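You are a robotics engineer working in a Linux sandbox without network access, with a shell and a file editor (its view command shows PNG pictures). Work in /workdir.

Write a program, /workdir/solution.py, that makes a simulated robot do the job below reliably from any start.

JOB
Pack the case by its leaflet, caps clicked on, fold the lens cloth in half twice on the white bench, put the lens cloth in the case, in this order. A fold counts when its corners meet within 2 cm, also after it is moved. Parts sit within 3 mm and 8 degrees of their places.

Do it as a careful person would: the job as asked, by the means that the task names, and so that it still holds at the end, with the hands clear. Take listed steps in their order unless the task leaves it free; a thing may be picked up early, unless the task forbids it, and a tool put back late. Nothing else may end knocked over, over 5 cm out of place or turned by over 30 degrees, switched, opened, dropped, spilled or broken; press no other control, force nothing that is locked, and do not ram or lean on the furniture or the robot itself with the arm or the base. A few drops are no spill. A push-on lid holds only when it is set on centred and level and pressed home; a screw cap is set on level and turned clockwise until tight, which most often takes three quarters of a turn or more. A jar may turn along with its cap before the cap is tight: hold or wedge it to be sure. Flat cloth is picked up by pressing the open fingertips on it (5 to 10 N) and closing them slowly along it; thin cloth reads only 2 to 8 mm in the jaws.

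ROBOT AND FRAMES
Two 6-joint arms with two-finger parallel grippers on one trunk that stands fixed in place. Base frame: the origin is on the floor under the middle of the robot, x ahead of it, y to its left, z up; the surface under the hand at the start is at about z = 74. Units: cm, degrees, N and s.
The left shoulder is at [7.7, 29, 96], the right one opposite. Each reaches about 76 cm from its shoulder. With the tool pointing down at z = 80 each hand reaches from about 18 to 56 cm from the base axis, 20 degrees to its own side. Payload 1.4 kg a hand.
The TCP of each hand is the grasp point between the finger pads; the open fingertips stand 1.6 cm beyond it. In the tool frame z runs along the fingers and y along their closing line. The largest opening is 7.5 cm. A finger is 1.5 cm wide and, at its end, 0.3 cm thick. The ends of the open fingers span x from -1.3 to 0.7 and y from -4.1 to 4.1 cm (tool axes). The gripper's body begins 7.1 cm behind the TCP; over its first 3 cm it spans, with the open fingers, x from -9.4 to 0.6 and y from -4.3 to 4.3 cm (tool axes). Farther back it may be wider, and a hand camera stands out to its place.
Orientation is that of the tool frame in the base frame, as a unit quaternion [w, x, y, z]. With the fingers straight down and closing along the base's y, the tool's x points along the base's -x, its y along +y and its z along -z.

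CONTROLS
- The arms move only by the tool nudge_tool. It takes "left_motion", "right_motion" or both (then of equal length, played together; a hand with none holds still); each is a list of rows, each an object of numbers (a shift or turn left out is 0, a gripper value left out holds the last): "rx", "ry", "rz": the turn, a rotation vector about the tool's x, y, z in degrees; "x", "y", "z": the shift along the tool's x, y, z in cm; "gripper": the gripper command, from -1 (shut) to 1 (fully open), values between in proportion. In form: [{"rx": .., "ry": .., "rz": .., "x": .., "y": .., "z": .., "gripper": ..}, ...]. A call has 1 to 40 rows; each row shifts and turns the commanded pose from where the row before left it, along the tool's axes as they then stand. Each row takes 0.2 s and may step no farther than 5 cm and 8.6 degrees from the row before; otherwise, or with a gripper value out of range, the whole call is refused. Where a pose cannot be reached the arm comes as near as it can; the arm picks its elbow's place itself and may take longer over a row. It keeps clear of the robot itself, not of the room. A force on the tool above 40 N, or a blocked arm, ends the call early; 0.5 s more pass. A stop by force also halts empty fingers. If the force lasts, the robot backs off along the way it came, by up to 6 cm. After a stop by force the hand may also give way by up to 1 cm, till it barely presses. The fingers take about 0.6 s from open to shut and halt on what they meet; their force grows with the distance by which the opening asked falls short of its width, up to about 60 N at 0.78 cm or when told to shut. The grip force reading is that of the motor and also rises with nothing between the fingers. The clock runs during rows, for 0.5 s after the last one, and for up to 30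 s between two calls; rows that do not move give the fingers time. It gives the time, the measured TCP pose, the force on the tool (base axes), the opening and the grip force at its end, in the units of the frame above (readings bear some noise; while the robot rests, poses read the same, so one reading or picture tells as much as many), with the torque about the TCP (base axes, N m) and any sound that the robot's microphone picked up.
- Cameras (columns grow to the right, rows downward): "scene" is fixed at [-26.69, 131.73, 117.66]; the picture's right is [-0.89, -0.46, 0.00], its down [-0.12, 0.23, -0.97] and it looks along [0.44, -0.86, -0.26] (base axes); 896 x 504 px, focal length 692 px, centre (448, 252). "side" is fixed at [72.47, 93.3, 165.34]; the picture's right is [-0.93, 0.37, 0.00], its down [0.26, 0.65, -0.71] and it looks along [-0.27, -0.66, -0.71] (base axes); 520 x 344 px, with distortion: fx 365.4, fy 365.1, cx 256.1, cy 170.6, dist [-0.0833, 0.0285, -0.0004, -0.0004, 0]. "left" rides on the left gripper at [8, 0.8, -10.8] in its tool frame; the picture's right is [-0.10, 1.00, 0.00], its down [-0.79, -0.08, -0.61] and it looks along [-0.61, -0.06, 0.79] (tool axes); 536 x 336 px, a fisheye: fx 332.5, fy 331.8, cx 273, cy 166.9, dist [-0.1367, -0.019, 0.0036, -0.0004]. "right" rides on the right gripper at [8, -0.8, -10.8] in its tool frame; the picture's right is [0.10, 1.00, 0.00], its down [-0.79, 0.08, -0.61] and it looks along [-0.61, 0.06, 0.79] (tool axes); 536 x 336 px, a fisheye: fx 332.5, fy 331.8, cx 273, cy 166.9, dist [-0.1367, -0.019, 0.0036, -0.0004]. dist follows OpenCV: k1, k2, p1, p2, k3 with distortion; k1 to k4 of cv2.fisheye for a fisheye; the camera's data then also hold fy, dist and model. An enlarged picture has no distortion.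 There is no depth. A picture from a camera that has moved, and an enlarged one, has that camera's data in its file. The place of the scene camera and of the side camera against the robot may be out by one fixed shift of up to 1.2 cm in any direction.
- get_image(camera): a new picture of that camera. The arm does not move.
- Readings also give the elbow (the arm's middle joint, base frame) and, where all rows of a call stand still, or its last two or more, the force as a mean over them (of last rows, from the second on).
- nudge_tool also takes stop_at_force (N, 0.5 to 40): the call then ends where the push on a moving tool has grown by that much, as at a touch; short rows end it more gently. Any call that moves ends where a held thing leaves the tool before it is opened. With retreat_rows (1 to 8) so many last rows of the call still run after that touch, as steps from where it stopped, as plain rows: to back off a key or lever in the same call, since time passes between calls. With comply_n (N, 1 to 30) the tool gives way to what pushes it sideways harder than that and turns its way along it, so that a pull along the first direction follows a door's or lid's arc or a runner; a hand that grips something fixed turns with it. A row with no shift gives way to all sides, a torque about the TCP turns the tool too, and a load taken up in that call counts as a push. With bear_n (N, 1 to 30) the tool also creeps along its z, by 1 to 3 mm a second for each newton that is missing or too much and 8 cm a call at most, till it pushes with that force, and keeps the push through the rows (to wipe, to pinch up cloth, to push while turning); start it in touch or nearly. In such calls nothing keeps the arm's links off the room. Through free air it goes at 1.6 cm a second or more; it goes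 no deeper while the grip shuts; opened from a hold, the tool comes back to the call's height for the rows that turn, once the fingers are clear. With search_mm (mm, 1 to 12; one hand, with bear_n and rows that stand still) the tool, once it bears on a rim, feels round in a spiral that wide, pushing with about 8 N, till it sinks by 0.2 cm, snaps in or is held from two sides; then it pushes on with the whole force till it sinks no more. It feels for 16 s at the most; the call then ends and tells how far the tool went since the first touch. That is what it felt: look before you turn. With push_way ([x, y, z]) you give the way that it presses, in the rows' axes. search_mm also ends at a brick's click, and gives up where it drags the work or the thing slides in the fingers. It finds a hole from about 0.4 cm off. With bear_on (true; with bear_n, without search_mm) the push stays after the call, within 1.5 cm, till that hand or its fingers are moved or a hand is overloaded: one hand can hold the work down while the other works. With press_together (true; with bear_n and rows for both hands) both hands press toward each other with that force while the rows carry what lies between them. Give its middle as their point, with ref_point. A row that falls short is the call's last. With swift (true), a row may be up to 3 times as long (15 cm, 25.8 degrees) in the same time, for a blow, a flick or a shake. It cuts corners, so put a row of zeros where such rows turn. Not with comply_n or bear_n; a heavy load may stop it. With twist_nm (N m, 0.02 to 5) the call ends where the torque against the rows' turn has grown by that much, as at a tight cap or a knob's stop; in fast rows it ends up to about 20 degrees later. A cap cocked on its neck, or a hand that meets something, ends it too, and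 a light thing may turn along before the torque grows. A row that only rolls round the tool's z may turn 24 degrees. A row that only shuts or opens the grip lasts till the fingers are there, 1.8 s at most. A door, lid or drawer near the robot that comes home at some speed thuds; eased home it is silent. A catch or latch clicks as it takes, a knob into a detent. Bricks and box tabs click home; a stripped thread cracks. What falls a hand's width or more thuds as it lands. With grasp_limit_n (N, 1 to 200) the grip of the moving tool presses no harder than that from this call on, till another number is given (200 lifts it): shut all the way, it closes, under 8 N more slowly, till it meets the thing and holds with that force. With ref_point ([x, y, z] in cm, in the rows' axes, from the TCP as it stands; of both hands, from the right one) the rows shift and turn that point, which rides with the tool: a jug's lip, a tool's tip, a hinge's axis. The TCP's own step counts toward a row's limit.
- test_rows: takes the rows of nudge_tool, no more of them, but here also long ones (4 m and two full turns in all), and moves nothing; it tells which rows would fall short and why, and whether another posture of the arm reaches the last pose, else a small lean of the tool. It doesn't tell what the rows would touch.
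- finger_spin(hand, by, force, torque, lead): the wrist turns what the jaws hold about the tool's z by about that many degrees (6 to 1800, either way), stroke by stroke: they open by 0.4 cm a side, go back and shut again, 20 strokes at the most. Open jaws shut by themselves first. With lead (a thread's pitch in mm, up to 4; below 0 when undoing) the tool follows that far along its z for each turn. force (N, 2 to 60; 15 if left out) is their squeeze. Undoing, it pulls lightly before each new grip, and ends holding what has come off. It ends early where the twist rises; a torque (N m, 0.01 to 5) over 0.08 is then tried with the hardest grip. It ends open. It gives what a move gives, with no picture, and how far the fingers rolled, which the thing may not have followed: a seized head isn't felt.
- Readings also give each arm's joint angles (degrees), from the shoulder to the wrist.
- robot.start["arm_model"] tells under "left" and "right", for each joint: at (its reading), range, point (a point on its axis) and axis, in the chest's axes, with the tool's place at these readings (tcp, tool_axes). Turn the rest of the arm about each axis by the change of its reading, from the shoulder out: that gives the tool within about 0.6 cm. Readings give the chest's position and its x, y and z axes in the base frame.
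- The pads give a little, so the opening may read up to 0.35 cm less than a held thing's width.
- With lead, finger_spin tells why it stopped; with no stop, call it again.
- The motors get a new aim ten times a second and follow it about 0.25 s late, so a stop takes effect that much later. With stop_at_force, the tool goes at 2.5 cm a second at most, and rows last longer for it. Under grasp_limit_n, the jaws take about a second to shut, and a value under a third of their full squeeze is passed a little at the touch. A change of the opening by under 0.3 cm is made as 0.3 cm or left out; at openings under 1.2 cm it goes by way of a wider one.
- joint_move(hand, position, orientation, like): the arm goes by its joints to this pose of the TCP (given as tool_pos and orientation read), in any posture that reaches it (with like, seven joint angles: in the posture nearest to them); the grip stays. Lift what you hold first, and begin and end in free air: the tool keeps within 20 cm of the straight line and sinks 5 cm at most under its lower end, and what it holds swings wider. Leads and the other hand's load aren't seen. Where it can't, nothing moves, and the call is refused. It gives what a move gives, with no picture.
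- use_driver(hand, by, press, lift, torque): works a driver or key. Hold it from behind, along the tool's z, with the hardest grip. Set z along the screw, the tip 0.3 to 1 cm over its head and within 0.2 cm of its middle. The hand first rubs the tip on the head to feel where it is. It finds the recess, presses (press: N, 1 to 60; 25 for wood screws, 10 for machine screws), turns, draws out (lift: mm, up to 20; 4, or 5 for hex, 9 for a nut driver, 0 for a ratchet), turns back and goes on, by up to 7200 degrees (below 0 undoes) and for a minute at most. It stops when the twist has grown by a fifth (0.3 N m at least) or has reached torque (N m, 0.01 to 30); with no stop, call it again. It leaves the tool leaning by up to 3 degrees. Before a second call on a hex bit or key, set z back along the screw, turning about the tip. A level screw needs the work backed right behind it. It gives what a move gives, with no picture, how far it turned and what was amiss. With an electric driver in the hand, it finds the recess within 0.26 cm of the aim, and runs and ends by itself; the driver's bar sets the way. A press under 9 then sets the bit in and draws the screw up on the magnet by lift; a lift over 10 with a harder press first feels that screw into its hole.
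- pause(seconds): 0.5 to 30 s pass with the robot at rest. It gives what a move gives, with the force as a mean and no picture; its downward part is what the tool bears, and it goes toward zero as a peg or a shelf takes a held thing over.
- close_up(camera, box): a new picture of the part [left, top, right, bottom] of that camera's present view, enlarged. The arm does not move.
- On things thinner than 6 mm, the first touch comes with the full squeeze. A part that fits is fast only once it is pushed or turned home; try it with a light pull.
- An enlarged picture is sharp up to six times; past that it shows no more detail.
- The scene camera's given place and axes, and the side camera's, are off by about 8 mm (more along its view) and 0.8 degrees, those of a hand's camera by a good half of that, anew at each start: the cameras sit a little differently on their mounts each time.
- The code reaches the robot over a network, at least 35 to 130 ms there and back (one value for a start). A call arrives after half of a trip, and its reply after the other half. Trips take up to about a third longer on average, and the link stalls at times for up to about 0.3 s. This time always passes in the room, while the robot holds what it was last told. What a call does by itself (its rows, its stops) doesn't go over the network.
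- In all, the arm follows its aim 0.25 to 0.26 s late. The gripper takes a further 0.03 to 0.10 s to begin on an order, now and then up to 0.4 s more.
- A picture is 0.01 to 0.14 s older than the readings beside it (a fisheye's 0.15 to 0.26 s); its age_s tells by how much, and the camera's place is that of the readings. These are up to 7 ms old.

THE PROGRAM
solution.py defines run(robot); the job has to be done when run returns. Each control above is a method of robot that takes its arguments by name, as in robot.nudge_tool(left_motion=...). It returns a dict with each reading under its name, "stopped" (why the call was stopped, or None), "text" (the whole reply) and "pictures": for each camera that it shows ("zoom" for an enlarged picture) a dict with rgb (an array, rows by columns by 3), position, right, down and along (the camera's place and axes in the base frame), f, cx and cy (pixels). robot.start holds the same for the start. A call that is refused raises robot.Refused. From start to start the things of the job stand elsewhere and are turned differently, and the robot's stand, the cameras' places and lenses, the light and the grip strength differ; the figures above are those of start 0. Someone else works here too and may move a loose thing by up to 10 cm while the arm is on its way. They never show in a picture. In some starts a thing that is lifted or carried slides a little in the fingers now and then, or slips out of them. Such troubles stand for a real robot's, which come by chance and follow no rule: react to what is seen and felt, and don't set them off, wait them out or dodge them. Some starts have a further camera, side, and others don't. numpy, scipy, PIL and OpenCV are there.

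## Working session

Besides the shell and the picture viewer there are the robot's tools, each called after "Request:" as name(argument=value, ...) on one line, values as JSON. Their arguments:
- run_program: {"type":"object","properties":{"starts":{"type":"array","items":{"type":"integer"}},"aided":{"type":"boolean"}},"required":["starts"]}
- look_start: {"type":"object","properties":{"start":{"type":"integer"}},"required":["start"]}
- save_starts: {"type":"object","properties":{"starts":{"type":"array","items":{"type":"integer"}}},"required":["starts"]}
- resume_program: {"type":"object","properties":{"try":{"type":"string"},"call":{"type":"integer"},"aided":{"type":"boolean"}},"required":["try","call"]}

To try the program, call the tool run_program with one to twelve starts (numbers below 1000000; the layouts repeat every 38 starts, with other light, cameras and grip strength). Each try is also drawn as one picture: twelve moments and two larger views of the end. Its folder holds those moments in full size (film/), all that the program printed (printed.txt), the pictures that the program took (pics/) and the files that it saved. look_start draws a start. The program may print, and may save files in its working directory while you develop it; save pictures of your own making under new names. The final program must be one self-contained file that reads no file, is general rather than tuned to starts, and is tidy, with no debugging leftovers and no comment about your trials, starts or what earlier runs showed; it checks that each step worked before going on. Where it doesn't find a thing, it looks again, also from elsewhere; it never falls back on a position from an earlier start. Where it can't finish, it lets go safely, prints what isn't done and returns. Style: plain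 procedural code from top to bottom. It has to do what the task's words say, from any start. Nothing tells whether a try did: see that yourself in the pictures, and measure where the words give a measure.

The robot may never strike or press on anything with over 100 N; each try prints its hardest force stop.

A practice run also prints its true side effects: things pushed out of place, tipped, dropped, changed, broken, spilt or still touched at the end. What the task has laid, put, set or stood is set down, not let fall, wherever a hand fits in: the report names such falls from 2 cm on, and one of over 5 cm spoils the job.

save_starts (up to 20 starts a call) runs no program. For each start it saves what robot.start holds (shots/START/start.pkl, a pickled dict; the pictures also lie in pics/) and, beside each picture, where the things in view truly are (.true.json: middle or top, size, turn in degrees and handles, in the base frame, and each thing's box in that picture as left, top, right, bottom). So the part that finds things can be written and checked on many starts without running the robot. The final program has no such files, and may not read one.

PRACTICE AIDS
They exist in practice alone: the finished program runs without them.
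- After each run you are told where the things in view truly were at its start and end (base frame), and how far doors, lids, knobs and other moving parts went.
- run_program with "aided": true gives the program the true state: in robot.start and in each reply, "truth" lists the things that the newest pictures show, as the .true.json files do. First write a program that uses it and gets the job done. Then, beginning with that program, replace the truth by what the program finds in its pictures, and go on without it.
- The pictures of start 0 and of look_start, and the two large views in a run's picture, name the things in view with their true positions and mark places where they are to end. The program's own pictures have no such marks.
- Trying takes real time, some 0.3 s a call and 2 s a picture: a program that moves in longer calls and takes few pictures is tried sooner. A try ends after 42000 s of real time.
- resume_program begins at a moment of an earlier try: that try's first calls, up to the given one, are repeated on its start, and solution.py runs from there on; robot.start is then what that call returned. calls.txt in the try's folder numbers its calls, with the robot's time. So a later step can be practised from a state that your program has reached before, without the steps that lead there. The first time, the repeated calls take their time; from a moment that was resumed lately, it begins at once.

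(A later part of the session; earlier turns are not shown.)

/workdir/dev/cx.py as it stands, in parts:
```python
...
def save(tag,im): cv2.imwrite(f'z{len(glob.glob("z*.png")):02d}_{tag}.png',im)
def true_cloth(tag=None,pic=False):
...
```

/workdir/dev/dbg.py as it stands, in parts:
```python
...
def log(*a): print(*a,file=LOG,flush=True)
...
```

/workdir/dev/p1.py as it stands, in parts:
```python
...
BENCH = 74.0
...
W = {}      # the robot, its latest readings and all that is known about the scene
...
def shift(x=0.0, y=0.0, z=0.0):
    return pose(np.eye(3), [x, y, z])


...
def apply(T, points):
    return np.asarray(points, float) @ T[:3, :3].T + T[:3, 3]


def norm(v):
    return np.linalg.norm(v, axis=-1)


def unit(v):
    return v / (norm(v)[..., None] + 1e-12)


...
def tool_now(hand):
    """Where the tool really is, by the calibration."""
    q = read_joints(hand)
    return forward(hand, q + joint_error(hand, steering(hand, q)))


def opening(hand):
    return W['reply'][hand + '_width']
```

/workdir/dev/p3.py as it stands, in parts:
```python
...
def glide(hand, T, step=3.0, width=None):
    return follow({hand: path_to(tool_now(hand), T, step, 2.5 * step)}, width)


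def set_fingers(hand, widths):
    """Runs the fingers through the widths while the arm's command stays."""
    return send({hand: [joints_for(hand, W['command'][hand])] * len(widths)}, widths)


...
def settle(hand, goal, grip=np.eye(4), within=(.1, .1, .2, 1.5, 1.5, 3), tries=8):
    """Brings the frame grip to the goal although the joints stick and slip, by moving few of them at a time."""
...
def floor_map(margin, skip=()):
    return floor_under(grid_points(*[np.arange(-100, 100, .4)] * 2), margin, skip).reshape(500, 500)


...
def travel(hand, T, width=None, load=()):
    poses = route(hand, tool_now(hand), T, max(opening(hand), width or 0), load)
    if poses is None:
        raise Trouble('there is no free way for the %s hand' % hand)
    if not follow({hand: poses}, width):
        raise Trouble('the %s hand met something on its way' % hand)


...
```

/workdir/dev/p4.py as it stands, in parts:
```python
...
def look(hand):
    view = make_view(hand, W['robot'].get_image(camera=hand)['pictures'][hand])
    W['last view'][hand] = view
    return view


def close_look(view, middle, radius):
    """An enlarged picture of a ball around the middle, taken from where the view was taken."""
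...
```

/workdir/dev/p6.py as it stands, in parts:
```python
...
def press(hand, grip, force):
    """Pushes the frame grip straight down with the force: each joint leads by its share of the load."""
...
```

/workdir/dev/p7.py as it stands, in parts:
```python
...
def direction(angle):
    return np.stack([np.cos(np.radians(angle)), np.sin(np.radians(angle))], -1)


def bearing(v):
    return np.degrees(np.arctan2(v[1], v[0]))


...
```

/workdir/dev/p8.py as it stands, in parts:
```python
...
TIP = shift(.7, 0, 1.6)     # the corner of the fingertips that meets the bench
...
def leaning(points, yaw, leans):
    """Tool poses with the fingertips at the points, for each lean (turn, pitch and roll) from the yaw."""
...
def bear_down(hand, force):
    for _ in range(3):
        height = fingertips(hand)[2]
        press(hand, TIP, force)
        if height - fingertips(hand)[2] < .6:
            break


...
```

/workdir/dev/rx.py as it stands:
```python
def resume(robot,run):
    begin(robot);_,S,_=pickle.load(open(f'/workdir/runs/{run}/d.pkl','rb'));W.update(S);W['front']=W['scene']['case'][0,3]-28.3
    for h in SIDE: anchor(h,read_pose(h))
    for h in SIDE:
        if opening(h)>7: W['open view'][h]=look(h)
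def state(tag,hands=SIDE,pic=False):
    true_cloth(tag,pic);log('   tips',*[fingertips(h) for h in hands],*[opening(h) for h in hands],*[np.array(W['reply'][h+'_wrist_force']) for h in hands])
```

Request:
run_program(starts=[5,11,4,14,8,23,43,49,52,46], aided=true)

```text
start 5: the program ran to its end; ended at 396 s after 183 calls; force stops 0; side effects: none; picture: runs/033_start5/film.png
truly, at the start (base frame, cm): polish tin middle [38.4, -30.8, 75.6], turned 38.0 degrees; eye loupe middle [37.1, -14.2, 75.8], turned -1.0 degrees; lens brush middle [30.1, -13.9, 77.8], turned -83.0 degrees; dust blower middle [44.8, -44.4, 78.6], turned 178.0 degrees; swab tube middle [28.4, -23.6, 77.5], turned 72.0 degrees; lens cleaner middle [37.7, -4.5, 78.1], turned 145.0 degrees; cleaner cap middle [31.8, 7.7, 75.3], turned 27.0 degrees; swab cap middle [33.0, 2.2, 74.7], turned 22.0 degrees; polish cap middle [36.9, -22.5, 74.6], turned -29.0 degrees; lens cloth middle [47.9, 27.9, 74.0], its own corners [[32.5, 41.6, 74.1], [34.2, 13.5, 74.1], [62.5, 14.7, 74.1], [60.8, 42.8, 74.1]], 100% lying open; white bench top [59.0, 3.5, 74.0], turned -90.0 degrees; case top [53.0, -20.9, 74.5], turned -90.0 degrees; blue case middle [53.0, -14.5, 75.2], turned -90.0 degrees
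truly, at the end (base frame, cm): polish tin middle [38.4, -30.8, 75.6], turned 38.0 degrees; eye loupe middle [37.1, -14.2, 75.8], turned -1.0 degrees; lens brush middle [30.1, -13.9, 77.8], turned -83.0 degrees; dust blower middle [44.8, -44.4, 78.6], turned 178.0 degrees; swab tube middle [28.4, -23.6, 77.5], turned 72.0 degrees; lens cleaner middle [37.7, -4.5, 78.1], turned 145.0 degrees; cleaner cap middle [35.8, 7.2, 75.3], turned -40.0 degrees; swab cap middle [33.0, 2.2, 74.7], turned 22.0 degrees; polish cap middle [36.9, -22.5, 74.6], turned -29.0 degrees; lens cloth middle [38.7, 20.5, 74.7], its own corners [[29.6, 23.9, 74.1], [35.2, 26.2, 74.1], [29.7, 25.8, 74.1], [31.4, 24.7, 74.2]], 27% lying open; white bench top [59.0, 3.5, 74.0], turned -90.0 degrees; case top [53.0, -20.9, 74.5], turned -90.0 degrees; blue case middle [53.0, -14.5, 75.2], turned -90.0 degrees; leaflet middle [76.2, -0.9, 87.3], turned -96.0 degrees

start 11: the program ran to its end; ended at 321 s after 173 calls; force stops 0; side effects: none; picture: runs/033_start11/film.png
truly, at the start (base frame, cm): polish tin middle [38.0, -22.0, 75.6], turned -149.0 degrees; eye loupe middle [39.4, -46.9, 75.8], turned -65.0 degrees; lens brush middle [28.4, -19.5, 77.8], turned 173.0 degrees; dust blower middle [30.0, -39.6, 78.6], turned -156.0 degrees; swab tube middle [38.0, -32.6, 77.5], turned -173.0 degrees; lens cleaner middle [34.2, -14.1, 78.1], turned 105.0 degrees; cleaner cap middle [33.0, -5.1, 75.3], turned 153.0 degrees; swab cap middle [38.8, -6.2, 74.7], turned -56.0 degrees; polish cap middle [29.2, -28.3, 74.6], turned 79.0 degrees; lens cloth middle [51.2, 20.3, 74.0], its own corners [[39.4, 37.3, 74.1], [34.4, 9.7, 74.1], [62.2, 4.1, 74.1], [67.3,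 31.7, 74.1]], 100% lying open; white bench top [59.0, -6.5, 74.0], turned -90.0 degrees; case top [53.0, -30.9, 74.5], turned -90.0 degrees; blue case middle [53.0, -24.5, 75.2], turned -90.0 degrees
truly, at the end (base frame, cm): polish tin middle [38.0, -22.0, 75.6], turned -149.0 degrees; eye loupe middle [39.4, -46.9, 75.8], turned -65.0 degrees; lens brush middle [28.4, -19.5, 77.8], turned 173.0 degrees; dust blower middle [30.0, -39.6, 78.6], turned -156.0 degrees; swab tube middle [38.0, -32.6, 77.5], turned -173.0 degrees; lens cleaner middle [34.2, -14.1, 78.1], turned 105.0 degrees; cleaner cap middle [33.0, -5.1, 75.3], turned 153.0 degrees; swab cap middle [38.8, -6.2, 74.7], turned -56.0 degrees; polish cap middle [29.2, -28.3, 74.6], turned 79.0 degrees; lens cloth middle [42.7, 12.8, 74.8], its own corners [[33.2, 16.2, 74.2], [38.9, 14.7, 74.0], [34.0, 16.2, 74.1], [36.5, 19.1, 74.2]], 26% lying open; white bench top [59.0, -6.5, 74.0], turned -90.0 degrees; case top [53.0, -30.9, 74.5], turned -90.0 degrees; blue case middle [53.0, -24.5, 75.2], turned -90.0 degrees

start 4: the program ran to its end; ended at 319 s after 167 calls; force stops 0; side effects: none; picture: runs/033_start4/film.png
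truly, at the start (base frame, cm): polish tin middle [31.2, -34.3, 75.6], turned -82.0 degrees; eye loupe middle [37.9, -22.4, 75.8], turned -93.0 degrees; lens brush middle [37.7, -28.2, 77.8], turned 51.0 degrees; dust blower middle [34.0, -43.2, 78.6], turned 106.0 degrees; swab tube middle [38.0, -8.8, 77.5], turned -84.0 degrees; lens cleaner middle [29.7, -26.4, 78.1], turned -116.0 degrees; cleaner cap middle [36.3, -3.0, 75.3], turned 171.0 degrees; swab cap middle [28.4, -4.0, 74.7], turned -64.0 degrees; polish cap middle [29.4, -19.3, 74.6], turned -78.0 degrees; lens cloth middle [47.6, 25.7, 74.0], its own corners [[33.2, 40.5, 74.1], [32.8, 12.4, 74.1], [61.1, 11.4, 74.1], [61.6, 39.5, 74.1]], 100% lying open; white bench top [59.0, -1.5, 74.0], turned -90.0 degrees; case top [53.0, -25.9, 74.5], turned -90.0 degrees; blue case middle [53.0, -19.5, 75.2], turned -90.0 degrees
truly, at the end (base frame, cm): polish tin middle [31.2, -34.3, 75.6], turned -82.0 degrees; eye loupe middle [37.9, -22.4, 75.8], turned -93.0 degrees; lens brush middle [37.7, -28.2, 77.8], turned 51.0 degrees; dust blower middle [34.0, -43.2, 78.6], turned 106.0 degrees; swab tube middle [38.0, -8.8, 77.5], turned -84.0 degrees; lens cleaner middle [29.7, -26.4, 78.1], turned -116.0 degrees; cleaner cap middle [36.3, -3.0, 75.3], turned 171.0 degrees; swab cap middle [28.4, -4.0, 74.7], turned -64.0 degrees; polish cap middle [29.4, -19.3, 74.6], turned -78.0 degrees; lens cloth middle [40.2, 19.6, 74.4], its own corners [[30.5, 21.8, 74.1], [31.7, 22.6, 74.2], [33.1, 26.7, 74.1], [32.3, 23.8, 74.3]], 29% lying open; white bench top [59.0, -1.5, 74.0], turned -90.0 degrees; case top [53.0, -25.9, 74.5], turned -90.0 degrees; blue case middle [53.0, -19.5, 75.2], turned -90.0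 degrees

start 14: the program ran to its end; ended at 321 s after 156 calls; force stops 1, the hardest at 40 N; side effects: none; picture: runs/033_start14/film.png
truly, at the start (base frame, cm): polish tin middle [41.4, -38.1, 75.6], turned -83.0 degrees; eye loupe middle [48.7, -14.3, 75.8], turned -99.0 degrees; lens brush middle [47.9, -7.1, 77.8], turned -152.0 degrees; dust blower middle [57.4, -45.2, 78.6], turned 39.0 degrees; swab tube middle [49.5, -30.1, 77.5], turned 164.0 degrees; lens cleaner middle [42.0, -27.0, 78.1], turned -85.0 degrees; cleaner cap middle [38.3, 5.8, 75.3], turned 114.0 degrees; swab cap middle [45.7, 2.6, 74.7], turned -108.0 degrees; polish cap middle [39.2, -13.2, 74.6], turned -110.0 degrees; lens cloth middle [58.0, 28.8, 74.0], its own corners [[45.1, 44.9, 74.1], [41.9, 17.0, 74.1], [70.0, 13.3, 74.1], [73.3, 41.2, 74.1]], 100% lying open; white bench top [69.0, 3.5, 74.0], turned -90.0 degrees; case top [63.0, -20.9, 74.5], turned -90.0 degrees; blue case middle [63.0, -14.5, 75.2], turned -90.0 degrees
truly, at the end (base frame, cm): polish tin middle [41.4, -38.1, 75.6], turned -83.0 degrees; eye loupe middle [48.7, -14.3, 75.8], turned -99.0 degrees; lens brush middle [47.9, -7.1, 77.8], turned -152.0 degrees; dust blower middle [57.4, -45.2, 78.6], turned 39.0 degrees; swab tube middle [49.5, -30.1, 77.5], turned 164.0 degrees; lens cleaner middle [42.0, -27.0, 78.1], turned -85.0 degrees; cleaner cap middle [38.3, 5.8, 75.3], turned 114.0 degrees; swab cap middle [45.7, 2.6, 74.7], turned -108.0 degrees; polish cap middle [39.2, -13.2, 74.6], turned -110.0 degrees; lens cloth middle [47.1, 23.2, 74.4], its own corners [[37.9, 20.5, 74.1], [39.0, 18.3, 74.1], [39.1, 18.0, 74.1], [40.4, 17.5, 74.1]], 27% lying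 open; white bench top [69.0, 3.5, 74.0], turned -90.0 degrees; case top [63.0, -20.9, 74.5], turned -90.0 degrees

start 8: the program ran to its end; ended at 403 s after 186 calls; force stops 0; side effects: none; picture: runs/033_start8/film.png
truly, at the start (base frame, cm): polish tin middle [41.1, -10.8, 75.6], turned -3.0 degrees; eye loupe middle [34.8, -17.7, 75.8], turned 104.0 degrees; lens brush middle [42.3, -1.6, 77.8], turned 65.0 degrees; dust blower middle [47.3, -39.2, 78.6], turned 63.0 degrees; swab tube middle [33.3, -25.3, 77.5], turned -130.0 degrees; lens cleaner middle [42.4, -24.7, 78.1], turned -38.0 degrees; cleaner cap middle [41.7, 9.1, 75.3], turned -91.0 degrees; swab cap middle [32.6, 3.0, 74.7], turned 162.0 degrees; polish cap middle [43.9, -18.2, 74.6], turned 85.0 degrees; lens cloth middle [54.9, 33.3, 74.0], its own corners [[37.9, 45.0, 74.1], [43.1, 17.3, 74.1], [71.0, 22.0, 74.1], [65.9, 49.7, 74.1]], 100% lying open; white bench top [64.0, 8.5, 74.0], turned -90.0 degrees; case top [58.0, -15.9, 74.5], turned -90.0 degrees; blue case middle [58.0, -9.5, 75.2], turned -90.0 degrees
truly, at the end (base frame, cm): polish tin middle [41.1, -10.8, 75.6], turned -3.0 degrees; eye loupe middle [34.8, -17.7, 75.8], turned 104.0 degrees; lens brush middle [42.3, -1.6, 77.8], turned 65.0 degrees; dust blower middle [47.3, -39.2, 78.6], turned 63.0 degrees; swab tube middle [33.3, -25.3, 77.5], turned -130.0 degrees; lens cleaner middle [42.4, -24.7, 78.1], turned -38.0 degrees; cleaner cap middle [41.7, 9.1, 75.3], turned -91.0 degrees; swab cap middle [32.6, 3.0, 74.7], turned 162.0 degrees; polish cap middle [43.9, -18.2, 74.6], turned 85.0 degrees; lens cloth middle [39.6, 26.2, 74.7], its own corners [[30.1, 29.2, 74.1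], [32.5, 30.3, 74.1], [32.5, 32.8, 74.1], [31.3, 29.4, 74.1]], 26% lying open; white bench top [64.0, 8.5, 74.0], turned -90.0 degrees; case top [58.0, -15.9, 74.5], turned -90.0 degrees; blue case middle [58.0, -9.5, 75.2], turned -90.0 degrees

start 23: the program ran to its end; ended at 296 s after 139 calls; force stops 1, the hardest at 46 N; side effects: none; picture: runs/033_start23/film.png
truly, at the start (base frame, cm): polish tin middle [35.1, -39.2, 75.6], turned 99.0 degrees; eye loupe middle [44.4, -17.0, 75.8], turned 0.0 degrees; lens brush middle [43.0, -9.6, 77.8], turned -24.0 degrees; dust blower middle [37.4, -20.7, 78.6], turned -95.0 degrees; swab tube middle [32.8, -27.6, 77.5], turned -59.0 degrees; lens cleaner middle [43.8, -31.3, 78.1], turned 73.0 degrees; cleaner cap middle [41.1, 3.3, 75.3], turned -56.0 degrees; swab cap middle [33.9, 7.1, 74.7], turned -25.0 degrees; polish cap middle [33.4, -12.1, 74.6], turned 20.0 degrees; lens cloth middle [51.1, 27.5, 74.0], its own corners [[40.8, 45.5, 74.1], [33.4, 18.4, 74.1], [60.6, 10.4, 74.1], [68.1, 37.5, 74.1]], 100% lying open; white bench top [64.0, 3.5, 74.0], turned -90.0 degrees; case top [58.0, -20.9, 74.5], turned -90.0 degrees; blue case middle [58.0, -14.5, 75.2], turned -90.0 degrees
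truly, at the end (base frame, cm): polish tin middle [35.1, -39.2, 75.6], turned 99.0 degrees; eye loupe middle [44.4, -17.0, 75.8], turned 0.0 degrees; lens brush middle [43.0, -9.6, 77.8], turned -24.0 degrees; dust blower middle [37.4, -20.7, 78.6], turned -95.0 degrees; swab tube middle [32.8, -27.6, 77.5], turned -59.0 degrees; lens cleaner middle [43.8, -31.3, 78.1], turned 73.0 degrees; cleaner cap middle [41.1, 3.3, 75.3], turned -56.0 degrees; swab cap middle [33.9, 7.1, 74.7], turned -25.0 degrees; polish cap middle [33.4, -12.1, 74.6], turned 20.0 degrees; lens cloth middle [48.1, 25.7, 74.7], its own corners [[40.1, 24.4, 74.1], [39.1, 23.5, 74.1], [40.3, 20.1, 74.6], [40.7, 22.2, 74.1]], 28% lying open; white bench top [64.0, 3.5, 74.0], turned -90.0 degrees; case top [58.0, -20.9, 74.5], turned -90.0 degrees; blue case middle [58.0, -14.5, 75.2], turned -90.0 degrees

start 43: the program ran to its end; ended at 370 s after 166 calls; force stops 0; side effects: none; picture: runs/033_start43/film.png
truly, at the start (base frame, cm): polish tin middle [38.4, -30.8, 75.6], turned 38.0 degrees; eye loupe middle [37.1, -14.2, 75.8], turned -1.0 degrees; lens brush middle [30.1, -13.9, 77.8], turned -83.0 degrees; dust blower middle [44.8, -44.4, 78.6], turned 178.0 degrees; swab tube middle [28.4, -23.6, 77.5], turned 72.0 degrees; lens cleaner middle [37.7, -4.5, 78.1], turned 145.0 degrees; cleaner cap middle [31.8, 7.7, 75.3], turned 27.0 degrees; swab cap middle [33.0, 2.2, 74.7], turned 22.0 degrees; polish cap middle [36.9, -22.5, 74.6], turned -29.0 degrees; lens cloth middle [47.9, 27.9, 74.0], its own corners [[32.5, 41.6, 74.1], [34.2, 13.5, 74.1], [62.5, 14.7, 74.1], [60.8, 42.8, 74.1]], 100% lying open; white bench top [59.0, 3.5, 74.0],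 turned -90.0 degrees; case top [53.0, -20.9, 74.5], turned -90.0 degrees; blue case middle [53.0, -14.5, 75.2], turned -90.0 degrees
truly, at the end (base frame, cm): polish tin middle [38.4, -30.8, 75.6], turned 38.0 degrees; eye loupe middle [37.1, -14.2, 75.8], turned -1.0 degrees; lens brush middle [30.1, -13.9, 77.8], turned -83.0 degrees; dust blower middle [44.8, -44.4, 78.6], turned 178.0 degrees; swab tube middle [28.4, -23.6, 77.5], turned 72.0 degrees; lens cleaner middle [37.7, -4.5, 78.1], turned 145.0 degrees; cleaner cap middle [32.2, 7.7, 75.3], turned 19.0 degrees; swab cap middle [33.0, 2.2, 74.7], turned 22.0 degrees; polish cap middle [36.9, -22.5, 74.6], turned -29.0 degrees; lens cloth middle [38.8, 19.5, 74.8], its own corners [[29.6, 14.8, 74.2], [29.7, 21.8, 74.2], [30.6, 20.1, 74.2], [30.6, 22.8, 74.4]], 25% lying open; white bench top [59.0, 3.5, 74.0], turned -90.0 degrees; case top [53.0, -20.9, 74.5], turned -90.0 degrees; blue case middle [53.0, -14.5, 75.2], turned -90.0 degrees; leaflet middle [76.2, -0.9, 87.3], turned -96.0 degrees

start 49: the program ran to its end; ended at 357 s after 173 calls; force stops 0; side effects: none; picture: runs/033_start49/film.png
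truly, at the start (base frame, cm): polish tin middle [38.0, -22.0, 75.6], turned -149.0 degrees; eye loupe middle [39.4, -46.9, 75.8], turned -65.0 degrees; lens brush middle [28.4, -19.5, 77.8], turned 173.0 degrees; dust blower middle [30.0, -39.6, 78.6], turned -156.0 degrees; swab tube middle [38.0, -32.6, 77.5], turned -173.0 degrees; lens cleaner middle [34.2, -14.1, 78.1], turned 105.0 degrees; cleaner cap middle [33.0, -5.1, 75.3], turned 153.0 degrees; swab cap middle [38.8, -6.2, 74.7], turned -56.0 degrees; polish cap middle [29.2, -28.3, 74.6], turned 79.0 degrees; lens cloth middle [51.2, 20.3, 74.0], its own corners [[39.4, 37.3, 74.1], [34.4, 9.7, 74.1], [62.2, 4.1, 74.1], [67.3, 31.7, 74.1]], 100% lying open; white bench top [59.0, -6.5, 74.0], turned -90.0 degrees; case top [53.0, -30.9, 74.5], turned -90.0 degrees; blue case middle [53.0, -24.5, 75.2], turned -90.0 degrees
truly, at the end (base frame, cm): polish tin middle [32.9, -19.8, 75.6], turned -146.0 degrees; eye loupe middle [39.4, -46.9, 75.8], turned -65.0 degrees; lens brush middle [28.4, -19.5, 77.8], turned 173.0 degrees; dust blower middle [30.0, -39.6, 78.6], turned -156.0 degrees; swab tube middle [38.0, -32.6, 77.5], turned -173.0 degrees; lens cleaner middle [34.2, -14.1, 78.1], turned 105.0 degrees; cleaner cap middle [33.0, -5.1, 75.3], turned 153.0 degrees; swab cap middle [38.8, -6.2, 74.7], turned -56.0 degrees; polish cap middle [29.2, -28.3, 74.6], turned 79.0 degrees; lens cloth middle [43.8, 10.4, 74.6], its own corners [[36.4, 17.2, 74.1], [37.4, 16.1, 74.1], [39.6, 19.0, 74.1], [37.9, 16.9, 74.1]], 27% lying open; white bench top [59.0, -6.5, 74.0], turned -90.0 degrees; case top [53.0, -30.9, 74.5], turned -90.0 degrees

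start 52: the program ran to its end; ended at 391 s after 177 calls; force stops 0; side effects: none; picture: runs/033_start52/film.png
truly, at the start (base frame, cm): polish tin middle [41.4, -38.1, 75.6], turned -83.0 degrees; eye loupe middle [48.7, -14.3, 75.8], turned -99.0 degrees; lens brush middle [47.9, -7.1, 77.8], turned -152.0 degrees; dust blower middle [57.4, -45.2, 78.6], turned 39.0 degrees; swab tube middle [49.5, -30.1, 77.5], turned 164.0 degrees; lens cleaner middle [42.0, -27.0, 78.1], turned -85.0 degrees; cleaner cap middle [38.3, 5.8, 75.3], turned 114.0 degrees; swab cap middle [45.7, 2.6, 74.7], turned -108.0 degrees; polish cap middle [39.2, -13.2, 74.6], turned -110.0 degrees; lens cloth middle [58.0, 28.8, 74.0], its own corners [[45.1, 44.9, 74.1], [41.9, 17.0, 74.1], [70.0, 13.3, 74.1], [73.3, 41.2, 74.1]], 100% lying open; white bench top [69.0, 3.5, 74.0], turned -90.0 degrees; case top [63.0, -20.9, 74.5], turned -90.0 degrees; blue case middle [63.0, -14.5, 75.2], turned -90.0 degrees
truly, at the end (base frame, cm): polish tin middle [41.4, -38.1, 75.6], turned -83.0 degrees; eye loupe middle [48.7, -14.3, 75.8], turned -99.0 degrees; lens brush middle [47.9, -7.1, 77.8], turned -152.0 degrees; dust blower middle [57.4, -45.2, 78.6], turned 39.0 degrees; swab tube middle [49.5, -30.1, 77.5], turned 164.0 degrees; lens cleaner middle [42.0, -27.0, 78.1], turned -85.0 degrees; cleaner cap middle [38.3, 5.8, 75.3], turned 114.0 degrees; swab cap middle [45.7, 2.6, 74.7], turned -108.0 degrees; polish cap middle [39.2, -13.2, 74.6], turned -110.0 degrees; lens cloth middle [41.3, 23.4, 74.5], its own corners [[32.2, 25.9, 74.2], [31.4, 23.6, 73.5], [31.0, 24.3, 73.7], [35.2, 29.6, 74.2]], 29% lying open; white bench top [69.0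, 3.5, 74.0], turned -90.0 degrees; case top [63.0, -20.9, 74.5], turned -90.0 degrees; blue case middle [63.0, -14.5, 75.2], turned -90.0 degrees

start 46: the program ran to its end; ended at 381 s after 179 calls; force stops 0; side effects: none; picture: runs/033_start46/film.png
truly, at the start (base frame, cm): polish tin middle [41.1, -10.8, 75.6], turned -3.0 degrees; eye loupe middle [34.8, -17.7, 75.8], turned 104.0 degrees; lens brush middle [42.3, -1.6, 77.8], turned 65.0 degrees; dust blower middle [47.3, -39.2, 78.6], turned 63.0 degrees; swab tube middle [33.3, -25.3, 77.5], turned -130.0 degrees; lens cleaner middle [42.4, -24.7, 78.1], turned -38.0 degrees; cleaner cap middle [41.7, 9.1, 75.3], turned -91.0 degrees; swab cap middle [32.6, 3.0, 74.7], turned 162.0 degrees; polish cap middle [43.9, -18.2, 74.6], turned 85.0 degrees; lens cloth middle [54.9, 33.3, 74.0], its own corners [[37.9, 45.0, 74.1], [43.1, 17.3, 74.1], [71.0, 22.0, 74.1], [65.9, 49.7, 74.1]], 100% lying open; white bench top [64.0, 8.5, 74.0], turned -90.0 degrees; case top [58.0, -15.9, 74.5], turned -90.0 degrees; blue case middle [58.0, -9.5, 75.2], turned -90.0 degrees
truly, at the end (base frame, cm): polish tin middle [41.1, -10.8, 75.6], turned -3.0 degrees; eye loupe middle [34.8, -17.7, 75.8], turned 104.0 degrees; lens brush middle [42.3, -1.6, 77.8], turned 65.0 degrees; dust blower middle [47.3, -39.2, 78.6], turned 63.0 degrees; swab tube middle [33.3, -25.3, 77.5], turned -130.0 degrees; lens cleaner middle [42.4, -24.7, 78.1], turned -38.0 degrees; cleaner cap middle [41.7, 9.1, 75.3], turned -91.0 degrees; swab cap middle [32.6, 3.0, 74.7], turned 162.0 degrees; polish cap middle [43.9, -18.2, 74.6], turned 85.0 degrees; lens cloth middle [38.3, 25.4, 74.9],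 its own corners [[29.9, 22.6, 74.2], [30.4, 27.8, 74.1], [27.4, 26.4, 74.0], [31.4, 29.2, 74.5]], 29% lying open; white bench top [64.0, 8.5, 74.0], turned -90.0 degrees; case top [58.0, -15.9, 74.5], turned -90.0 degrees; blue case middle [58.0, -9.5, 75.2], turned -90.0 degrees
```

```bash
cd /workdir; for s in 23 43 46 5 8 11 14 52 4 49; do echo == $s; grep -v -e '   fit' -e settle -e rect -e '^there' -e '\[\[' -e '^lean' -e '^call' runs/033_start$s/log.txt | cut -c1-110 | sed 's/  */ /g' | awk '/^regrasp/{n++} n<2' | head -16; done
```

```text
== 23
VAR 2 6 4
strip u [-14.8 13.2 13.6 -14.5] v [6.2 5.6 5.1 4.6] yaw -1
pinched u [-10.8 9.2 12.7 -11.1] v [ 1. 0.9 -1.1 -0.7] z [0.1 0.1 0.1 0.1] max 23.8 w 0.25
up u [-1.6 0.5 1.2 -0.1] v [ 0.6 1.1 -0.9 -0.8] z [3.9 4.9 1.1 3.6] max 4.3 w 0.25
laid u [-1.9 -1.1 2.9 0.1] v [ 1.3 0.6 -0.9 -1.1] z [0.1 0.1 0.3 0.1] max 5.3 w 0.25
rel u [-2. -1. 2.9 0.1] v [ 1.3 0.7 -0.9 -1.1] z [0.1 0.1 0.2 0.1] max 5.4 w 3.36
 shove -0.22 4.464163541139728 -0.41896924881589825
push v u [-2.2 -0.9 3. 0.1] v [ 0.3 1.2 -0.7 -0.8] z [0.1 0.1 0.2 0.1] max 5.3 w 0.0
 shove -0.11 7.4014084592722424 -0.2495346160466596
push u u [-1.8 -0.9 2.4 0.4] v [ 0.1 0.9 -0.3 -0.7] z [0.1 0.1 0.6 0.1] max 4.2 w 0.0
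room -73.95227269183897 [0.64 0.04 2.42]
 ! 120 stopped in row 3 (left hand): the force on the tool passed its limit at 46 N (the readings are from a
regrasp u [-1.7 -0.4 2.1 0. ] v [ 0.8 1.3 -1.3 -0.7] z [0.1 0.1 0.6 0.1] max 4.3 w 0.0
== 43
VAR 2 7 1
strip u [ 13.6 -14.6 -14.4 13.8] v [6.4 5.9 6. 5.6] yaw -3
pinched u [ 9.8 -10.3 -10.5 10.9] v [ 0.4 0.3 0. -0.8] z [0.2 0.1 0.1 0.1] max 21.4 w 0.24
up u [ 0.6 -0.3 -0.4 0.1] v [ 1.3 -0.9 -0.5 0.2] z [3.9 3.6 3.3 0.8] max 3.3 w 0.24
laid u [-2.2 -0.1 -0.3 2.6] v [ 2.2 -2.4 -0.3 0.5] z [0.1 0. 0.1 0.1] max 5.1 w 0.24
rel u [-1.9 -0.3 -0.5 2.7] v [ 2.4 -2.5 -0.4 0.4] z [0.1 0. 0.1 0.1] max 5.2 w 3.35
 shove -0.13 0.8749231311387076 -0.06763782638341809
push v u [-1.9 -0.3 -0.5 2.7] v [ 2.4 -2.5 -0.4 0.4] z [0.1 0. 0.1 0.1] max 5.2 w 0.0
 shove -0.1 6.363805532258496 -0.12584076062513816
push u u [-2.8 1. -0.2 2. ] v [ 2.2 -2.4 -0.4 0.6] z [0.1 0.1 0.1 0.1] max 6.0 w 0.0
regrasp u [-2.7 -0. 0.3 2.5] v [ 4.6 -2.8 -0.5 -1.3] z [0.2 0.1 0.1 0.1] max 8.0 w 0.35
up u [ 2.3 -1.3 -1.4 0.4] v [ 1.9 0.1 -0.2 -1.8] z [5.4 1.5 4.1 2.3] max 5.6 w 0.25
laid u [-2.8 1.4 -0.5 1.9] v [ 2.4 0.2 -0.6 -2. ] z [1.3 0.2 0.2 0.2] max 6.5 w 0.25
rel u [-2.5 1. -0.5 2. ] v [ 3.1 0. -0.7 -2.4] z [0.4 0.2 0.2 0.2] max 7.1 w 4.85
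== 46
VAR 2 6 3
strip u [ 14. -14.2 -14.1 14. ] v [6.7 6.2 6.2 5.9] yaw 1
pinched u [ 11.1 -10.5 -11.9 11.4] v [ 0.8 0.4 -0.4 -0.8] z [0.1 0.1 0.1 0.1] max 23.3 w 0.27
up u [ 1. -3.5 -0.5 3. ] v [ 1.1 -1. 1.8 -1.9] z [4.7 3.7 2.5 3.5] max 6.6 w 0.27
laid u [-0.4 -1.7 0.8 1.2] v [ 0.6 0.5 1.4 -2.6] z [0.2 0.1 0.1 0.2] max 4.2 w 0.27
rel u [-0.2 -1.7 0.8 1.2] v [ 0.6 0.5 1.5 -2.6] z [0.2 0.1 0.1 0.2] max 4.3 w 3.31
 shove -0.09 0.3858962644672823 -0.0998674665225252
push v u [-0.2 -1.7 0.8 1.2] v [ 0.6 0.5 1.5 -2.6] z [0.2 0.1 0.1 0.2] max 4.3 w 0.0
 shove -0.13 4.556078261291361 -0.12128934964113114
push u u [-0.3 -1.7 0.3 1.6] v [ 0.6 0.3 1.5 -2.4] z [0.2 0.1 0.1 0.2] max 4.2 w 0.0
 moved 0.6214942545862688 of 1.7
regrasp u [-1.7 -0.6 1.5 0.8] v [ 0.9 0.7 1.3 -2.9] z [0.3 0.1 0.1 0.2] max 4.6 w 0.23
up u [ 2. -2.6 -1.5 2.1] v [ 2. -0.8 1. -2.2] z [5.2 2.1 1.1 2.6] max 6.2 w 0.23
laid u [-2.4 0.5 1.2 0.7] v [ 2. -2.3 2.1 -1.9] z [0.2 0.1 0.1 0.2] max 5.2 w 0.23
rel u [-1.9 0.2 1. 0.8] v [ 2. -2.3 2.2 -1.8] z [0.2 0.1 0.1 0.2] max 4.8 w 3.31
 moved 0.8496389162439277 of 1.7
== 5
VAR 3 6 1
strip u [ 14. -12.9 -13.1 13.8] v [6.2 5.2 4.9 5.4] yaw -1
pinched u [ 10.3 -9.3 -11.6 10.5] v [ 0.3 1.1 -0.8 -0.7] z [0.2 0.1 1.8 0.1] max 22.2 w 0.22
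up u [ 2.6 -4. 0.1 1.3] v [-0.1 -0.4 2. -1.5] z [4.1 6.1 4.5 3.6] max 6.9 w 0.22
laid u [ 0.4 -1.3 -0. 1. ] v [ 0.1 -0.5 1.8 -1.3] z [0.2 0.1 0.1 0.2] max 3.3 w 0.22
rel u [ 0.5 -1.3 -0.1 1. ] v [ 0.1 -0.5 1.8 -1.3] z [0.2 0.1 0.1 0.2] max 3.3 w 3.62
 shove -0.33 0.9958968715904039 -0.3347745088131546
push v u [ 0.5 -1.3 -0.1 1. ] v [ 0.1 -0.5 1.8 -1.3] z [0.2 0.1 0.1 0.2] max 3.3 w 0.0
 shove -0.28 4.101336950257217 -0.27654166488559895
push u u [ 0.3 -0.9 -0.3 0.9] v [ 0.2 -0.5 1.7 -1.3] z [0.2 0.1 0.1 0.2] max 3.2 w 0.0
regrasp u [-0.4 -0.3 1.2 -0.6] v [ 0.2 0.4 1. -1.6] z [0.6 0.1 0.1 0.9] max 3.2 w 0.59
up u [ 2.1 -2.4 -0.6 0.9] v [ 2.3 -2.8 0.8 -0.3] z [6.7 3.8 2.6 5.1] max 7.4 w 0.31
laid u [-1.6 0.7 1.4 -0.5] v [ 2.2 -3.3 1.4 -0.3] z [0.1 0.3 0.2 0.2] max 6.0 w 0.31
rel u [-0.2 -0.4 0.9 -0.4] v [ 1.5 -3.1 1.9 -0.3] z [0.2 0.1 0.1 0.2] max 5.2 w 4.91
 ! 145 stopped in row 9 (left hand): the held thing left the tool; the commanded pose is now the measured on
== 8
VAR 3 6 2
strip u [ 14.6 -13.6 -14. 14.2] v [5.7 6.2 5.8 5.1] yaw 1
 ! 90 stopped in row 13 (left hand): the held thing left the tool; the commanded pose is now the measured on
pinched u [ 10.6 -8.8 -12.6 10.7] v [ 0.2 1.1 -0.5 -0.8] z [0.2 0.1 0.1 0.1] max 23.3 w 0.24
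up u [ 1.3 -1.6 0. 0.3] v [ 1.3 -0.1 -1.1 -0.2] z [4.1 4.5 1.1 3.7] max 4.0 w 0.24
laid u [-0.7 -1.4 2.6 -0.5] v [ 1.2 -0.5 -0.9 0.2] z [0.1 0.1 0.1 0.1] max 4.0 w 0.24
rel u [-0.5 -1.5 2.5 -0.5] v [ 1.2 -0.4 -0.9 0.2] z [0.1 0.1 0.1 0.1] max 4.0 w 3.31
 shove -0.39 0.010224371394843149 -0.3465434050540068
push v u [-0.5 -1.5 2.5 -0.5] v [ 1.2 -0.4 -0.9 0.2] z [0.1 0.1 0.1 0.1] max 4.0 w 0.0
 shove -0.37 4.54068804573085 -0.37392900843246935
push u u [-0.9 -0.8 2.4 -0.8] v [ 1.3 -0.6 -0.8 0.1] z [0.1 0.1 0.1 0.1] max 3.9 w 0.0
 moved 2.3371387746498846 of 2.7
regrasp u [-0.4 -1. 2. -0.7] v [ 1.5 -0.2 -1.7 0.4] z [0.1 0.1 0.1 0.1] max 4.0 w 0.61
up u [ 0.6 -1. 0.3 0.1] v [ 1.5 -0.6 -1.7 0.8] z [5.5 4.5 2.9 5.7] max 4.1 w 0.33
laid u [-0.9 -0.1 2. -1. ] v [ 1.5 -0.7 -1.3 0.5] z [0.1 0.1 0.1 0.1] max 4.0 w 0.33
rel u [-0.3 -0.6 1.7 -0.8] v [ 1.5 -0.6 -1.7 0.7] z [0.1 0.1 0.1 0.1] max 3.8 w 4.86
== 11
VAR 3 7 2
strip u [ 13.3 -14.8 -14.7 13.4] v [7.1 5.4 6.1 6. ] yaw -19
pinched u [ 9.6 -10.2 -10.8 11.4] v [ 1.3 -0.5 -0.2 -0.6] z [0.1 0.2 0.1 0.1] max 22.2 w 0.22
up u [ 1.4 -0.6 -1.1 0.3] v [ 0.6 -0.4 0.9 -1.2] z [4.2 4.7 4.8 2.4] max 3.5 w 0.22
laid u [-0.2 -1.3 -0.8 2.2] v [ 2. -3.1 1.3 -0.1] z [0.1 0. 0.1 0.1] max 5.2 w 0.22
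rel u [ 0.1 -1.4 -0.9 2.2] v [ 2. -3.2 1.3 -0.1] z [0.1 0. 0.1 0.1] max 5.4 w 3.32
 shove -0.15 7.204657174239352 -0.310202043397112
push v u [ 0.3 -1.3 -1.2 2.1] v [ 2. -2.9 1.1 -0.2] z [0.1 0. 0.1 0.1] max 5.1 w 0.0
 shove -0.08 5.471606343504995 -0.11982324906632869
push u u [-0.3 -0.5 -1.4 2.2] v [ 2. -3.1 0.8 0.3] z [0.1 0. 0.1 0.1] max 5.1 w 0.0
 moved 1.9709612453297773 of 2.7
regrasp u [ 0.2 -1.8 -0.5 2. ] v [ 1.5 -2.4 1.6 -0.8] z [0.4 0. 0.1 0.1] max 4.3 w 0.31
up u [ 1.2 -1.5 -1.2 1.5] v [ 1.1 -1.2 1. -1. ] z [6. 7.3 6.3 4.2] max 4.3 w 0.31
laid u [ 0.6 -2. -0.9 2.4] v [ 1.1 -1.8 1.8 -1.1] z [0.1 0. 0.1 0.1] max 4.5 w 0.31
rel u [ 0.9 -2.8 -0.6 2.6] v [ 1.8 -2.3 1.8 -1.4] z [0.1 0. 0.1 0.1] max 5.5 w 4.93
 moved 1.7381965098125356 of 2.7
== 14
VAR 4.5 7 4
strip u [-14.2 13.9 13.8 -14.3] v [6.7 6.1 5.7 5.7] yaw -2
pinched u [ -8.1 9.2 9.8 -10.9] v [ 1.4 -0.1 -0.6 -0.7] z [0.1 0.1 0.1 0.1] max 20.7 w 0.24
up u [-2.8 1.2 1.2 0.3] v [ 0.7 0.3 -0. -1. ] z [5.3 4.8 4. 3.3] max 4.2 w 0.24
laid u [-2. 0.3 0.6 1. ] v [ 1.5 -0.1 -0.1 -1.3] z [0.1 0.2 0.1 0.1] max 4.1 w 0.24
rel u [-2.1 0.5 0.7 0.9] v [ 1.5 -0.1 -0.1 -1.3] z [0.1 0.1 0.1 0.1] max 4.1 w 3.33
 shove -0.29 0.38391734227617186 -0.30014354764425377
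push v u [-2.1 0.5 0.7 0.9] v [ 1.5 -0.1 -0.1 -1.3] z [0.1 0.1 0.1 0.1] max 4.1 w 0.0
 shove -0.42 3.9816577378389164 -0.34120938550177016
push u u [-1.8 0.3 0.6 0.9] v [ 1.4 0.1 -0. -1.5] z [0.1 0.1 0.1 0.1] max 4.0 w 0.0
room -16.184559849158376 [0.62 0.18 2.42]
 ! 134 stopped in row 4 (left hand): the force on the tool passed its limit at 40 N (the readings are from a
regrasp u [-1.6 0.3 0.6 0.7] v [ 1.6 0. -0.1 -1.5] z [0.1 0.1 0.1 0.1] max 3.9 w 0.0
== 52
VAR 3 7 3
strip u [ 13.9 -14.2 -14.2 13.9] v [6.7 5.3 6.4 5.5] yaw 1
pinched u [ 9.8 -10.2 -10.7 11.2] v [ 0.4 0.2 0.9 -1.4] z [0.1 0.2 0.1 0.1] max 22.1 w 0.23
up u [ 2.7 -3.6 0.7 0.1] v [ 0.1 -0.2 1.3 -1.2] z [4.4 5.5 5. 2.2] max 6.4 w 0.2
laid u [-0.4 -1.6 -0.4 2.5] v [ 1. -0.2 0.3 -1. ] z [0.1 0.1 0. 0.2] max 4.2 w 0.2
rel u [-0.2 -1.7 -0.5 2.4] v [ 1. -0.3 0.2 -1. ] z [0. 0.1 0. 0.1] max 4.2 w 3.57
 shove -0.34 2.8263309937797008 -0.539339428346608
push v u [-0.1 -1.7 -0.5 2.4] v [ 1. -0.3 0.2 -1. ] z [0. 0.1 0. 0.1] max 4.2 w 0.0
 shove -0.31 4.959125166852303 -0.29774546014125747
push u u [-0.8 -0.8 -0.2 1.9] v [ 1.2 -0.5 0.2 -0.8] z [0. 0.1 0.1 0.1] max 3.3 w 0.0
 moved 1.1048411367548323 of 1.7
regrasp u [-0.9 -0.6 0.2 1.3] v [ 1.8 0.1 0.2 -2. ] z [0.2 0.1 0.1 0.1] max 4.3 w 0.23
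up u [ 1.7 -2.5 -1.6 2.4] v [ 0.6 2.1 1.3 -3.9] z [2.8 3.2 1.8 2.1] max 7.8 w 0.23
laid u [ 0.1 -1.5 0.2 1.2] v [ 0.8 1.7 1.4 -3.8] z [0.3 0.1 0. 0.2] max 6.2 w 0.23
rel u [ 0.1 -1.5 0.1 1.3] v [ 0.8 1.7 1.3 -3.8] z [0.3 0.1 0. 0.2] max 6.2 w 3.33
 moved 0.8487414657629544 of 1.7
== 4
VAR 4.5 6 3
strip u [ 14.5 -13.6 -13.9 14.3] v [6.1 5.3 5.3 5.1] yaw -2
 ! 78 stopped in row 13 (left hand): the held thing left the tool; the commanded pose is now the measured on
pinched u [ 10.5 -9.2 -12.3 11. ] v [ 0.7 0.5 -0.7 -0.6] z [0.2 0.1 0.1 0.1] max 23.3 w 0.2
up u [ 1.1 -1. -0.4 0.3] v [ 0.9 -0. -1.2 0.3] z [3.7 3.9 0.8 3.6] max 3.9 w 0.2
laid u [-0.8 -1.2 2.6 -0.6] v [ 1.3 -0.1 -1.6 0.4] z [0.2 0.1 0.1 0.1] max 4.5 w 0.2
rel u [-0.7 -1.3 2.5 -0.5] v [ 1.4 -0.2 -1.6 0.4] z [0.2 0.1 0.1 0.1] max 4.4 w 3.6
 shove -0.2 0.12893816693366814 -0.12534364736397663
push v u [-0.7 -1.3 2.5 -0.5] v [ 1.4 -0.2 -1.6 0.4] z [0.2 0.1 0.1 0.1] max 4.4 w 0.0
 shove -0.27 4.645448043588821 -0.26893412610978373
push u u [-0.8 -1. 2.3 -0.5] v [ 1.4 -0.1 -1.7 0.4] z [0.2 0.1 0.1 0.1] max 4.4 w 0.0
 moved 1.2582881663632934 of 1.7
regrasp u [-1.1 -0.7 2.3 -0.5] v [ 1.9 -0.1 -2.3 0.5] z [0.1 0.1 0.1 0.1] max 5.5 w 0.24
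up u [ 2.3 -2.5 0.2 -0. ] v [ 1.1 0.1 -1.3 0.1] z [4.1 3.2 0.5 3. ] max 5.0 w 0.24
laid u [-0.7 -1.3 2.3 -0.3] v [ 1.2 0.7 -1.8 -0.1] z [0.3 0.2 0.1 0.2] max 4.3 w 0.24
rel u [-0.7 -1.3 2.3 -0.3] v [ 1.2 0.7 -1.8 -0.1] z [0.3 0.2 0.1 0.2] max 4.3 w 3.6
== 49
VAR 4.5 6 2
strip u [ 13.5 -14.7 -14.8 13.4] v [7.2 6.9 6.7 6.4] yaw -18
pinched u [ 10.7 -9.4 -12.3 11.1] v [ 0.5 0.6 -0.6 -0.5] z [0.2 0.1 0.1 0.1] max 23.4 w 0.21
up u [ 1.1 -0.9 -0.3 0. ] v [ 0.8 0.1 -1.2 0.3] z [3.5 3.8 0.7 3.5] max 3.7 w 0.21
laid u [-0.6 -1.3 2.4 -0.5] v [ 1.1 -0.1 -1.3 0.3] z [0.1 0.1 0.1 0.1] max 3.8 w 0.21
rel u [-0.5 -1.4 2.4 -0.5] v [ 1.1 -0.1 -1.3 0.3] z [0.1 0.1 0.1 0.1] max 3.9 w 3.61
 shove -0.31 0.40059367015423586 -0.3248353689834005
push v u [-0.5 -1.4 2.4 -0.5] v [ 1.1 -0.1 -1.3 0.3] z [0.1 0.1 0.1 0.1] max 3.9 w 0.0
 shove -0.2 5.965684008681561 -0.2886924524327128
push u u [-0.5 -0.8 1.8 -0.4] v [ 1.3 -0.2 -1.4 0.3] z [0.2 0.1 0.3 0.1] max 3.5 w 0.0
 moved 2.0808164951229684 of 2.7
regrasp u [-0.8 -0.7 2. -0.5] v [ 1.4 0. -1.8 0.4] z [0.2 0.1 0.1 0.1] max 4.2 w 0.34
up u [ 0.5 -0.3 -0.3 0.1] v [ 1.1 -0.2 -1.2 0.2] z [7.5 5.9 4.4 7.4] max 3.9 w 0.34
laid u [-0.5 -1. 2.1 -0.6] v [ 1.2 0.3 -1.8 0.2] z [0.1 0.1 0.1 0.1] max 4.0 w 0.34
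rel u [-0.2 -1. 1.8 -0.6] v [ 1.3 0.4 -2. 0.2] z [0.1 0.1 0.1 0.1] max 3.8 w 4.91
 moved 1.8725172500639924 of 2.7
```

```bash
cd /workdir; grep -e '^call' -e 'strip rect' runs/033_start{4,49,8,46,43,52,14,23,11}/log.txt; sed -n '58,72p' runs/033_start4/calls.txt | cut -c1-120; cat > dev/x13.py <<'E'
def note(tag): pass
FR={}
def uv(tag,pic=False):
    r=true_cloth(tag if pic else None,pic);c=r[:,:2]-FR['o'];d=norm(r[:,None]-r[None])
    log(f'{tag:8s} u',(c@FR['u']).round(1),'v',(c@FR['v']).round(1),'z',(r[:,2]-74).round(1),'max',d.max().round(1),'w',opening('left'));return r
def zoom(tag,hand='left',r=7,back=2):
    v=look(hand);z=close_look(v,apply(tool_now(hand),[back,0,1.0]),r);save(tag,(z['image']*z['white']).clip(0,255).astype(np.uint8)[...,::-1])
def touch(hand,down,force):
    glide(hand,shift(z=.8)@down,1.5);settle(hand,shift(z=.8)@down,within=(.2,.2,.4,.7,.7,3));glide(hand,shift(z=-.2)@down,.4);bear_down(hand,force);W['squeeze'][hand]=200
def run(robot):
    resume(robot,'033_start4');h='left';W['floor']=floor_map(1.5);W['active']=h
    try:
        c=true_cloth()[:,:2];u=unit(c[0]+c[3]-c[1]-c[2]);yaw=bearing(u)-90;FR.update(u=u,v=-direction(yaw),o=c.mean(0));uv('strip')
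        place=c.mean(0)+(.5+4.5)*direction(yaw)-.3*u;lean=np.array([0,15,0])
        down=leaning(np.r_[place,BENCH],yaw,lean)[0];travel(h,shift(z=5)@down,6);touch(h,down,10);zoom('6');uv('6')
        for a,b in ((6,4.8),(4.8,3.4),(3.4,2),(2,1.3)):
            set_fingers(h,np.arange(a,b-.01,-.35));zoom(str(b));uv(str(b))
        set_fingers(h,[0,0]);press(h,TIP,0);zoom('0');uv('0')
        for z in (2,4,10): glide(h,shift(z=z)@tool_now(h),1.5);zoom('up%d'%z,r=9);uv('up')
    except Exception: log(traceback.format_exc());print('FAILED',traceback.format_exc()[-100:])
E
cd dev; ./mk.sh p1.py p2.py p3.py p4.py p5.py p6.py p7.py p8.py dbg.py cx.py rx.py x13.py
```

```text
runs/033_start4/log.txt:strip rect [40.57 20.02] [87.66 28.01 14.38] 3
runs/033_start4/log.txt:call 72
runs/033_start49/log.txt:strip rect [46.2  12.72] [72.28 28.35 14.44] 4
runs/033_start49/log.txt:call 69
runs/033_start8/log.txt:strip rect [42.74 26.12] [91.07 28.01 14.52] 2
runs/033_start8/log.txt:call 84
runs/033_start46/log.txt:strip rect [43.06 25.75] [90.6  27.65 14.16] 2
runs/033_start46/log.txt:call 84
runs/033_start43/log.txt:strip rect [43.47 20.99] [86.63 27.88 14.21] 2
runs/033_start43/log.txt:call 67
runs/033_start52/log.txt:strip rect [43.81 24.25] [90.54 28.14 14.63] 2
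runs/033_start52/log.txt:call 80
runs/033_start14/log.txt:strip rect [48.3  21.64] [88.39 27.96 14.2 ] 3
runs/033_start14/log.txt:call 83
runs/033_start23/log.txt:strip rect [46.95 19.88] [88.57 27.95 14.11] 2
runs/033_start23/log.txt:call 67
runs/033_start11/log.txt:strip rect [45.64 14.41] [70.84 27.89 14.39] 4
runs/033_start11/log.txt:call 73
58 134.5 s nudge_tool
59 138.4 s nudge_tool
60 140.2 s nudge_tool
61 142.1 s nudge_tool
62 143.9 s nudge_tool
63 145.7 s nudge_tool
64 149.5 s nudge_tool
65 151.3 s nudge_tool
66 158.2 s nudge_tool
67 162.9 s nudge_tool
68 163.0 s get_image
69 164.0 s nudge_tool
70 164.1 s get_image
71 166.9 s nudge_tool
72 167.0 s get_image
```

Request:
resume_program(try="033_start4", call=71, aided=true)

```text
start 4: the program ran to its end; ended at 198 s after 46 calls; force stops 0; side effects: ck cloth is still touched; picture: runs/034_start4/film.png
truly, at the start (base frame, cm): polish tin middle [31.2, -34.3, 75.6], turned -82.0 degrees; eye loupe middle [37.9, -22.4, 75.8], turned -93.0 degrees; lens brush middle [37.7, -28.2, 77.8], turned 51.0 degrees; dust blower middle [34.0, -43.2, 78.6], turned 106.0 degrees; swab tube middle [38.0, -8.8, 77.5], turned -84.0 degrees; lens cleaner middle [29.7, -26.4, 78.1], turned -116.0 degrees; cleaner cap middle [36.3, -3.0, 75.3], turned 171.0 degrees; swab cap middle [28.4, -4.0, 74.7], turned -64.0 degrees; polish cap middle [29.4, -19.3, 74.6], turned -78.0 degrees; lens cloth middle [47.6, 25.7, 74.0], its own corners [[33.2, 40.5, 74.1], [32.8, 12.4, 74.1], [61.1, 11.4, 74.1], [61.6, 39.5, 74.1]], 100% lying open; white bench top [59.0, -1.5, 74.0], turned -90.0 degrees; case top [53.0, -25.9, 74.5], turned -90.0 degrees; blue case middle [53.0, -19.5, 75.2], turned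 -90.0 degrees
truly, at the end (base frame, cm): polish tin middle [31.2, -34.3, 75.6], turned -82.0 degrees; eye loupe middle [37.9, -22.4, 75.8], turned -93.0 degrees; lens brush middle [37.7, -28.2, 77.8], turned 51.0 degrees; dust blower middle [34.0, -43.2, 78.6], turned 106.0 degrees; swab tube middle [38.0, -8.8, 77.5], turned -84.0 degrees; lens cleaner middle [29.7, -26.4, 78.1], turned -116.0 degrees; cleaner cap middle [36.3, -3.0, 75.3], turned 171.0 degrees; swab cap middle [28.4, -4.0, 74.7], turned -64.0 degrees; polish cap middle [29.4, -19.3, 74.6], turned -78.0 degrees; lens cloth middle [40.8, 20.2, 84.3], its own corners [[35.2, 24.7, 78.6], [34.8, 19.8, 79.0], [35.3, 20.0, 77.0], [34.1, 20.5, 76.9]], 9% lying open; white bench top [59.0, -1.5, 74.0], turned -90.0 degrees; case top [53.0, -25.9, 74.5], turned -90.0 degrees; blue case middle [53.0, -19.5, 75.2], turned -90.0 degrees
```

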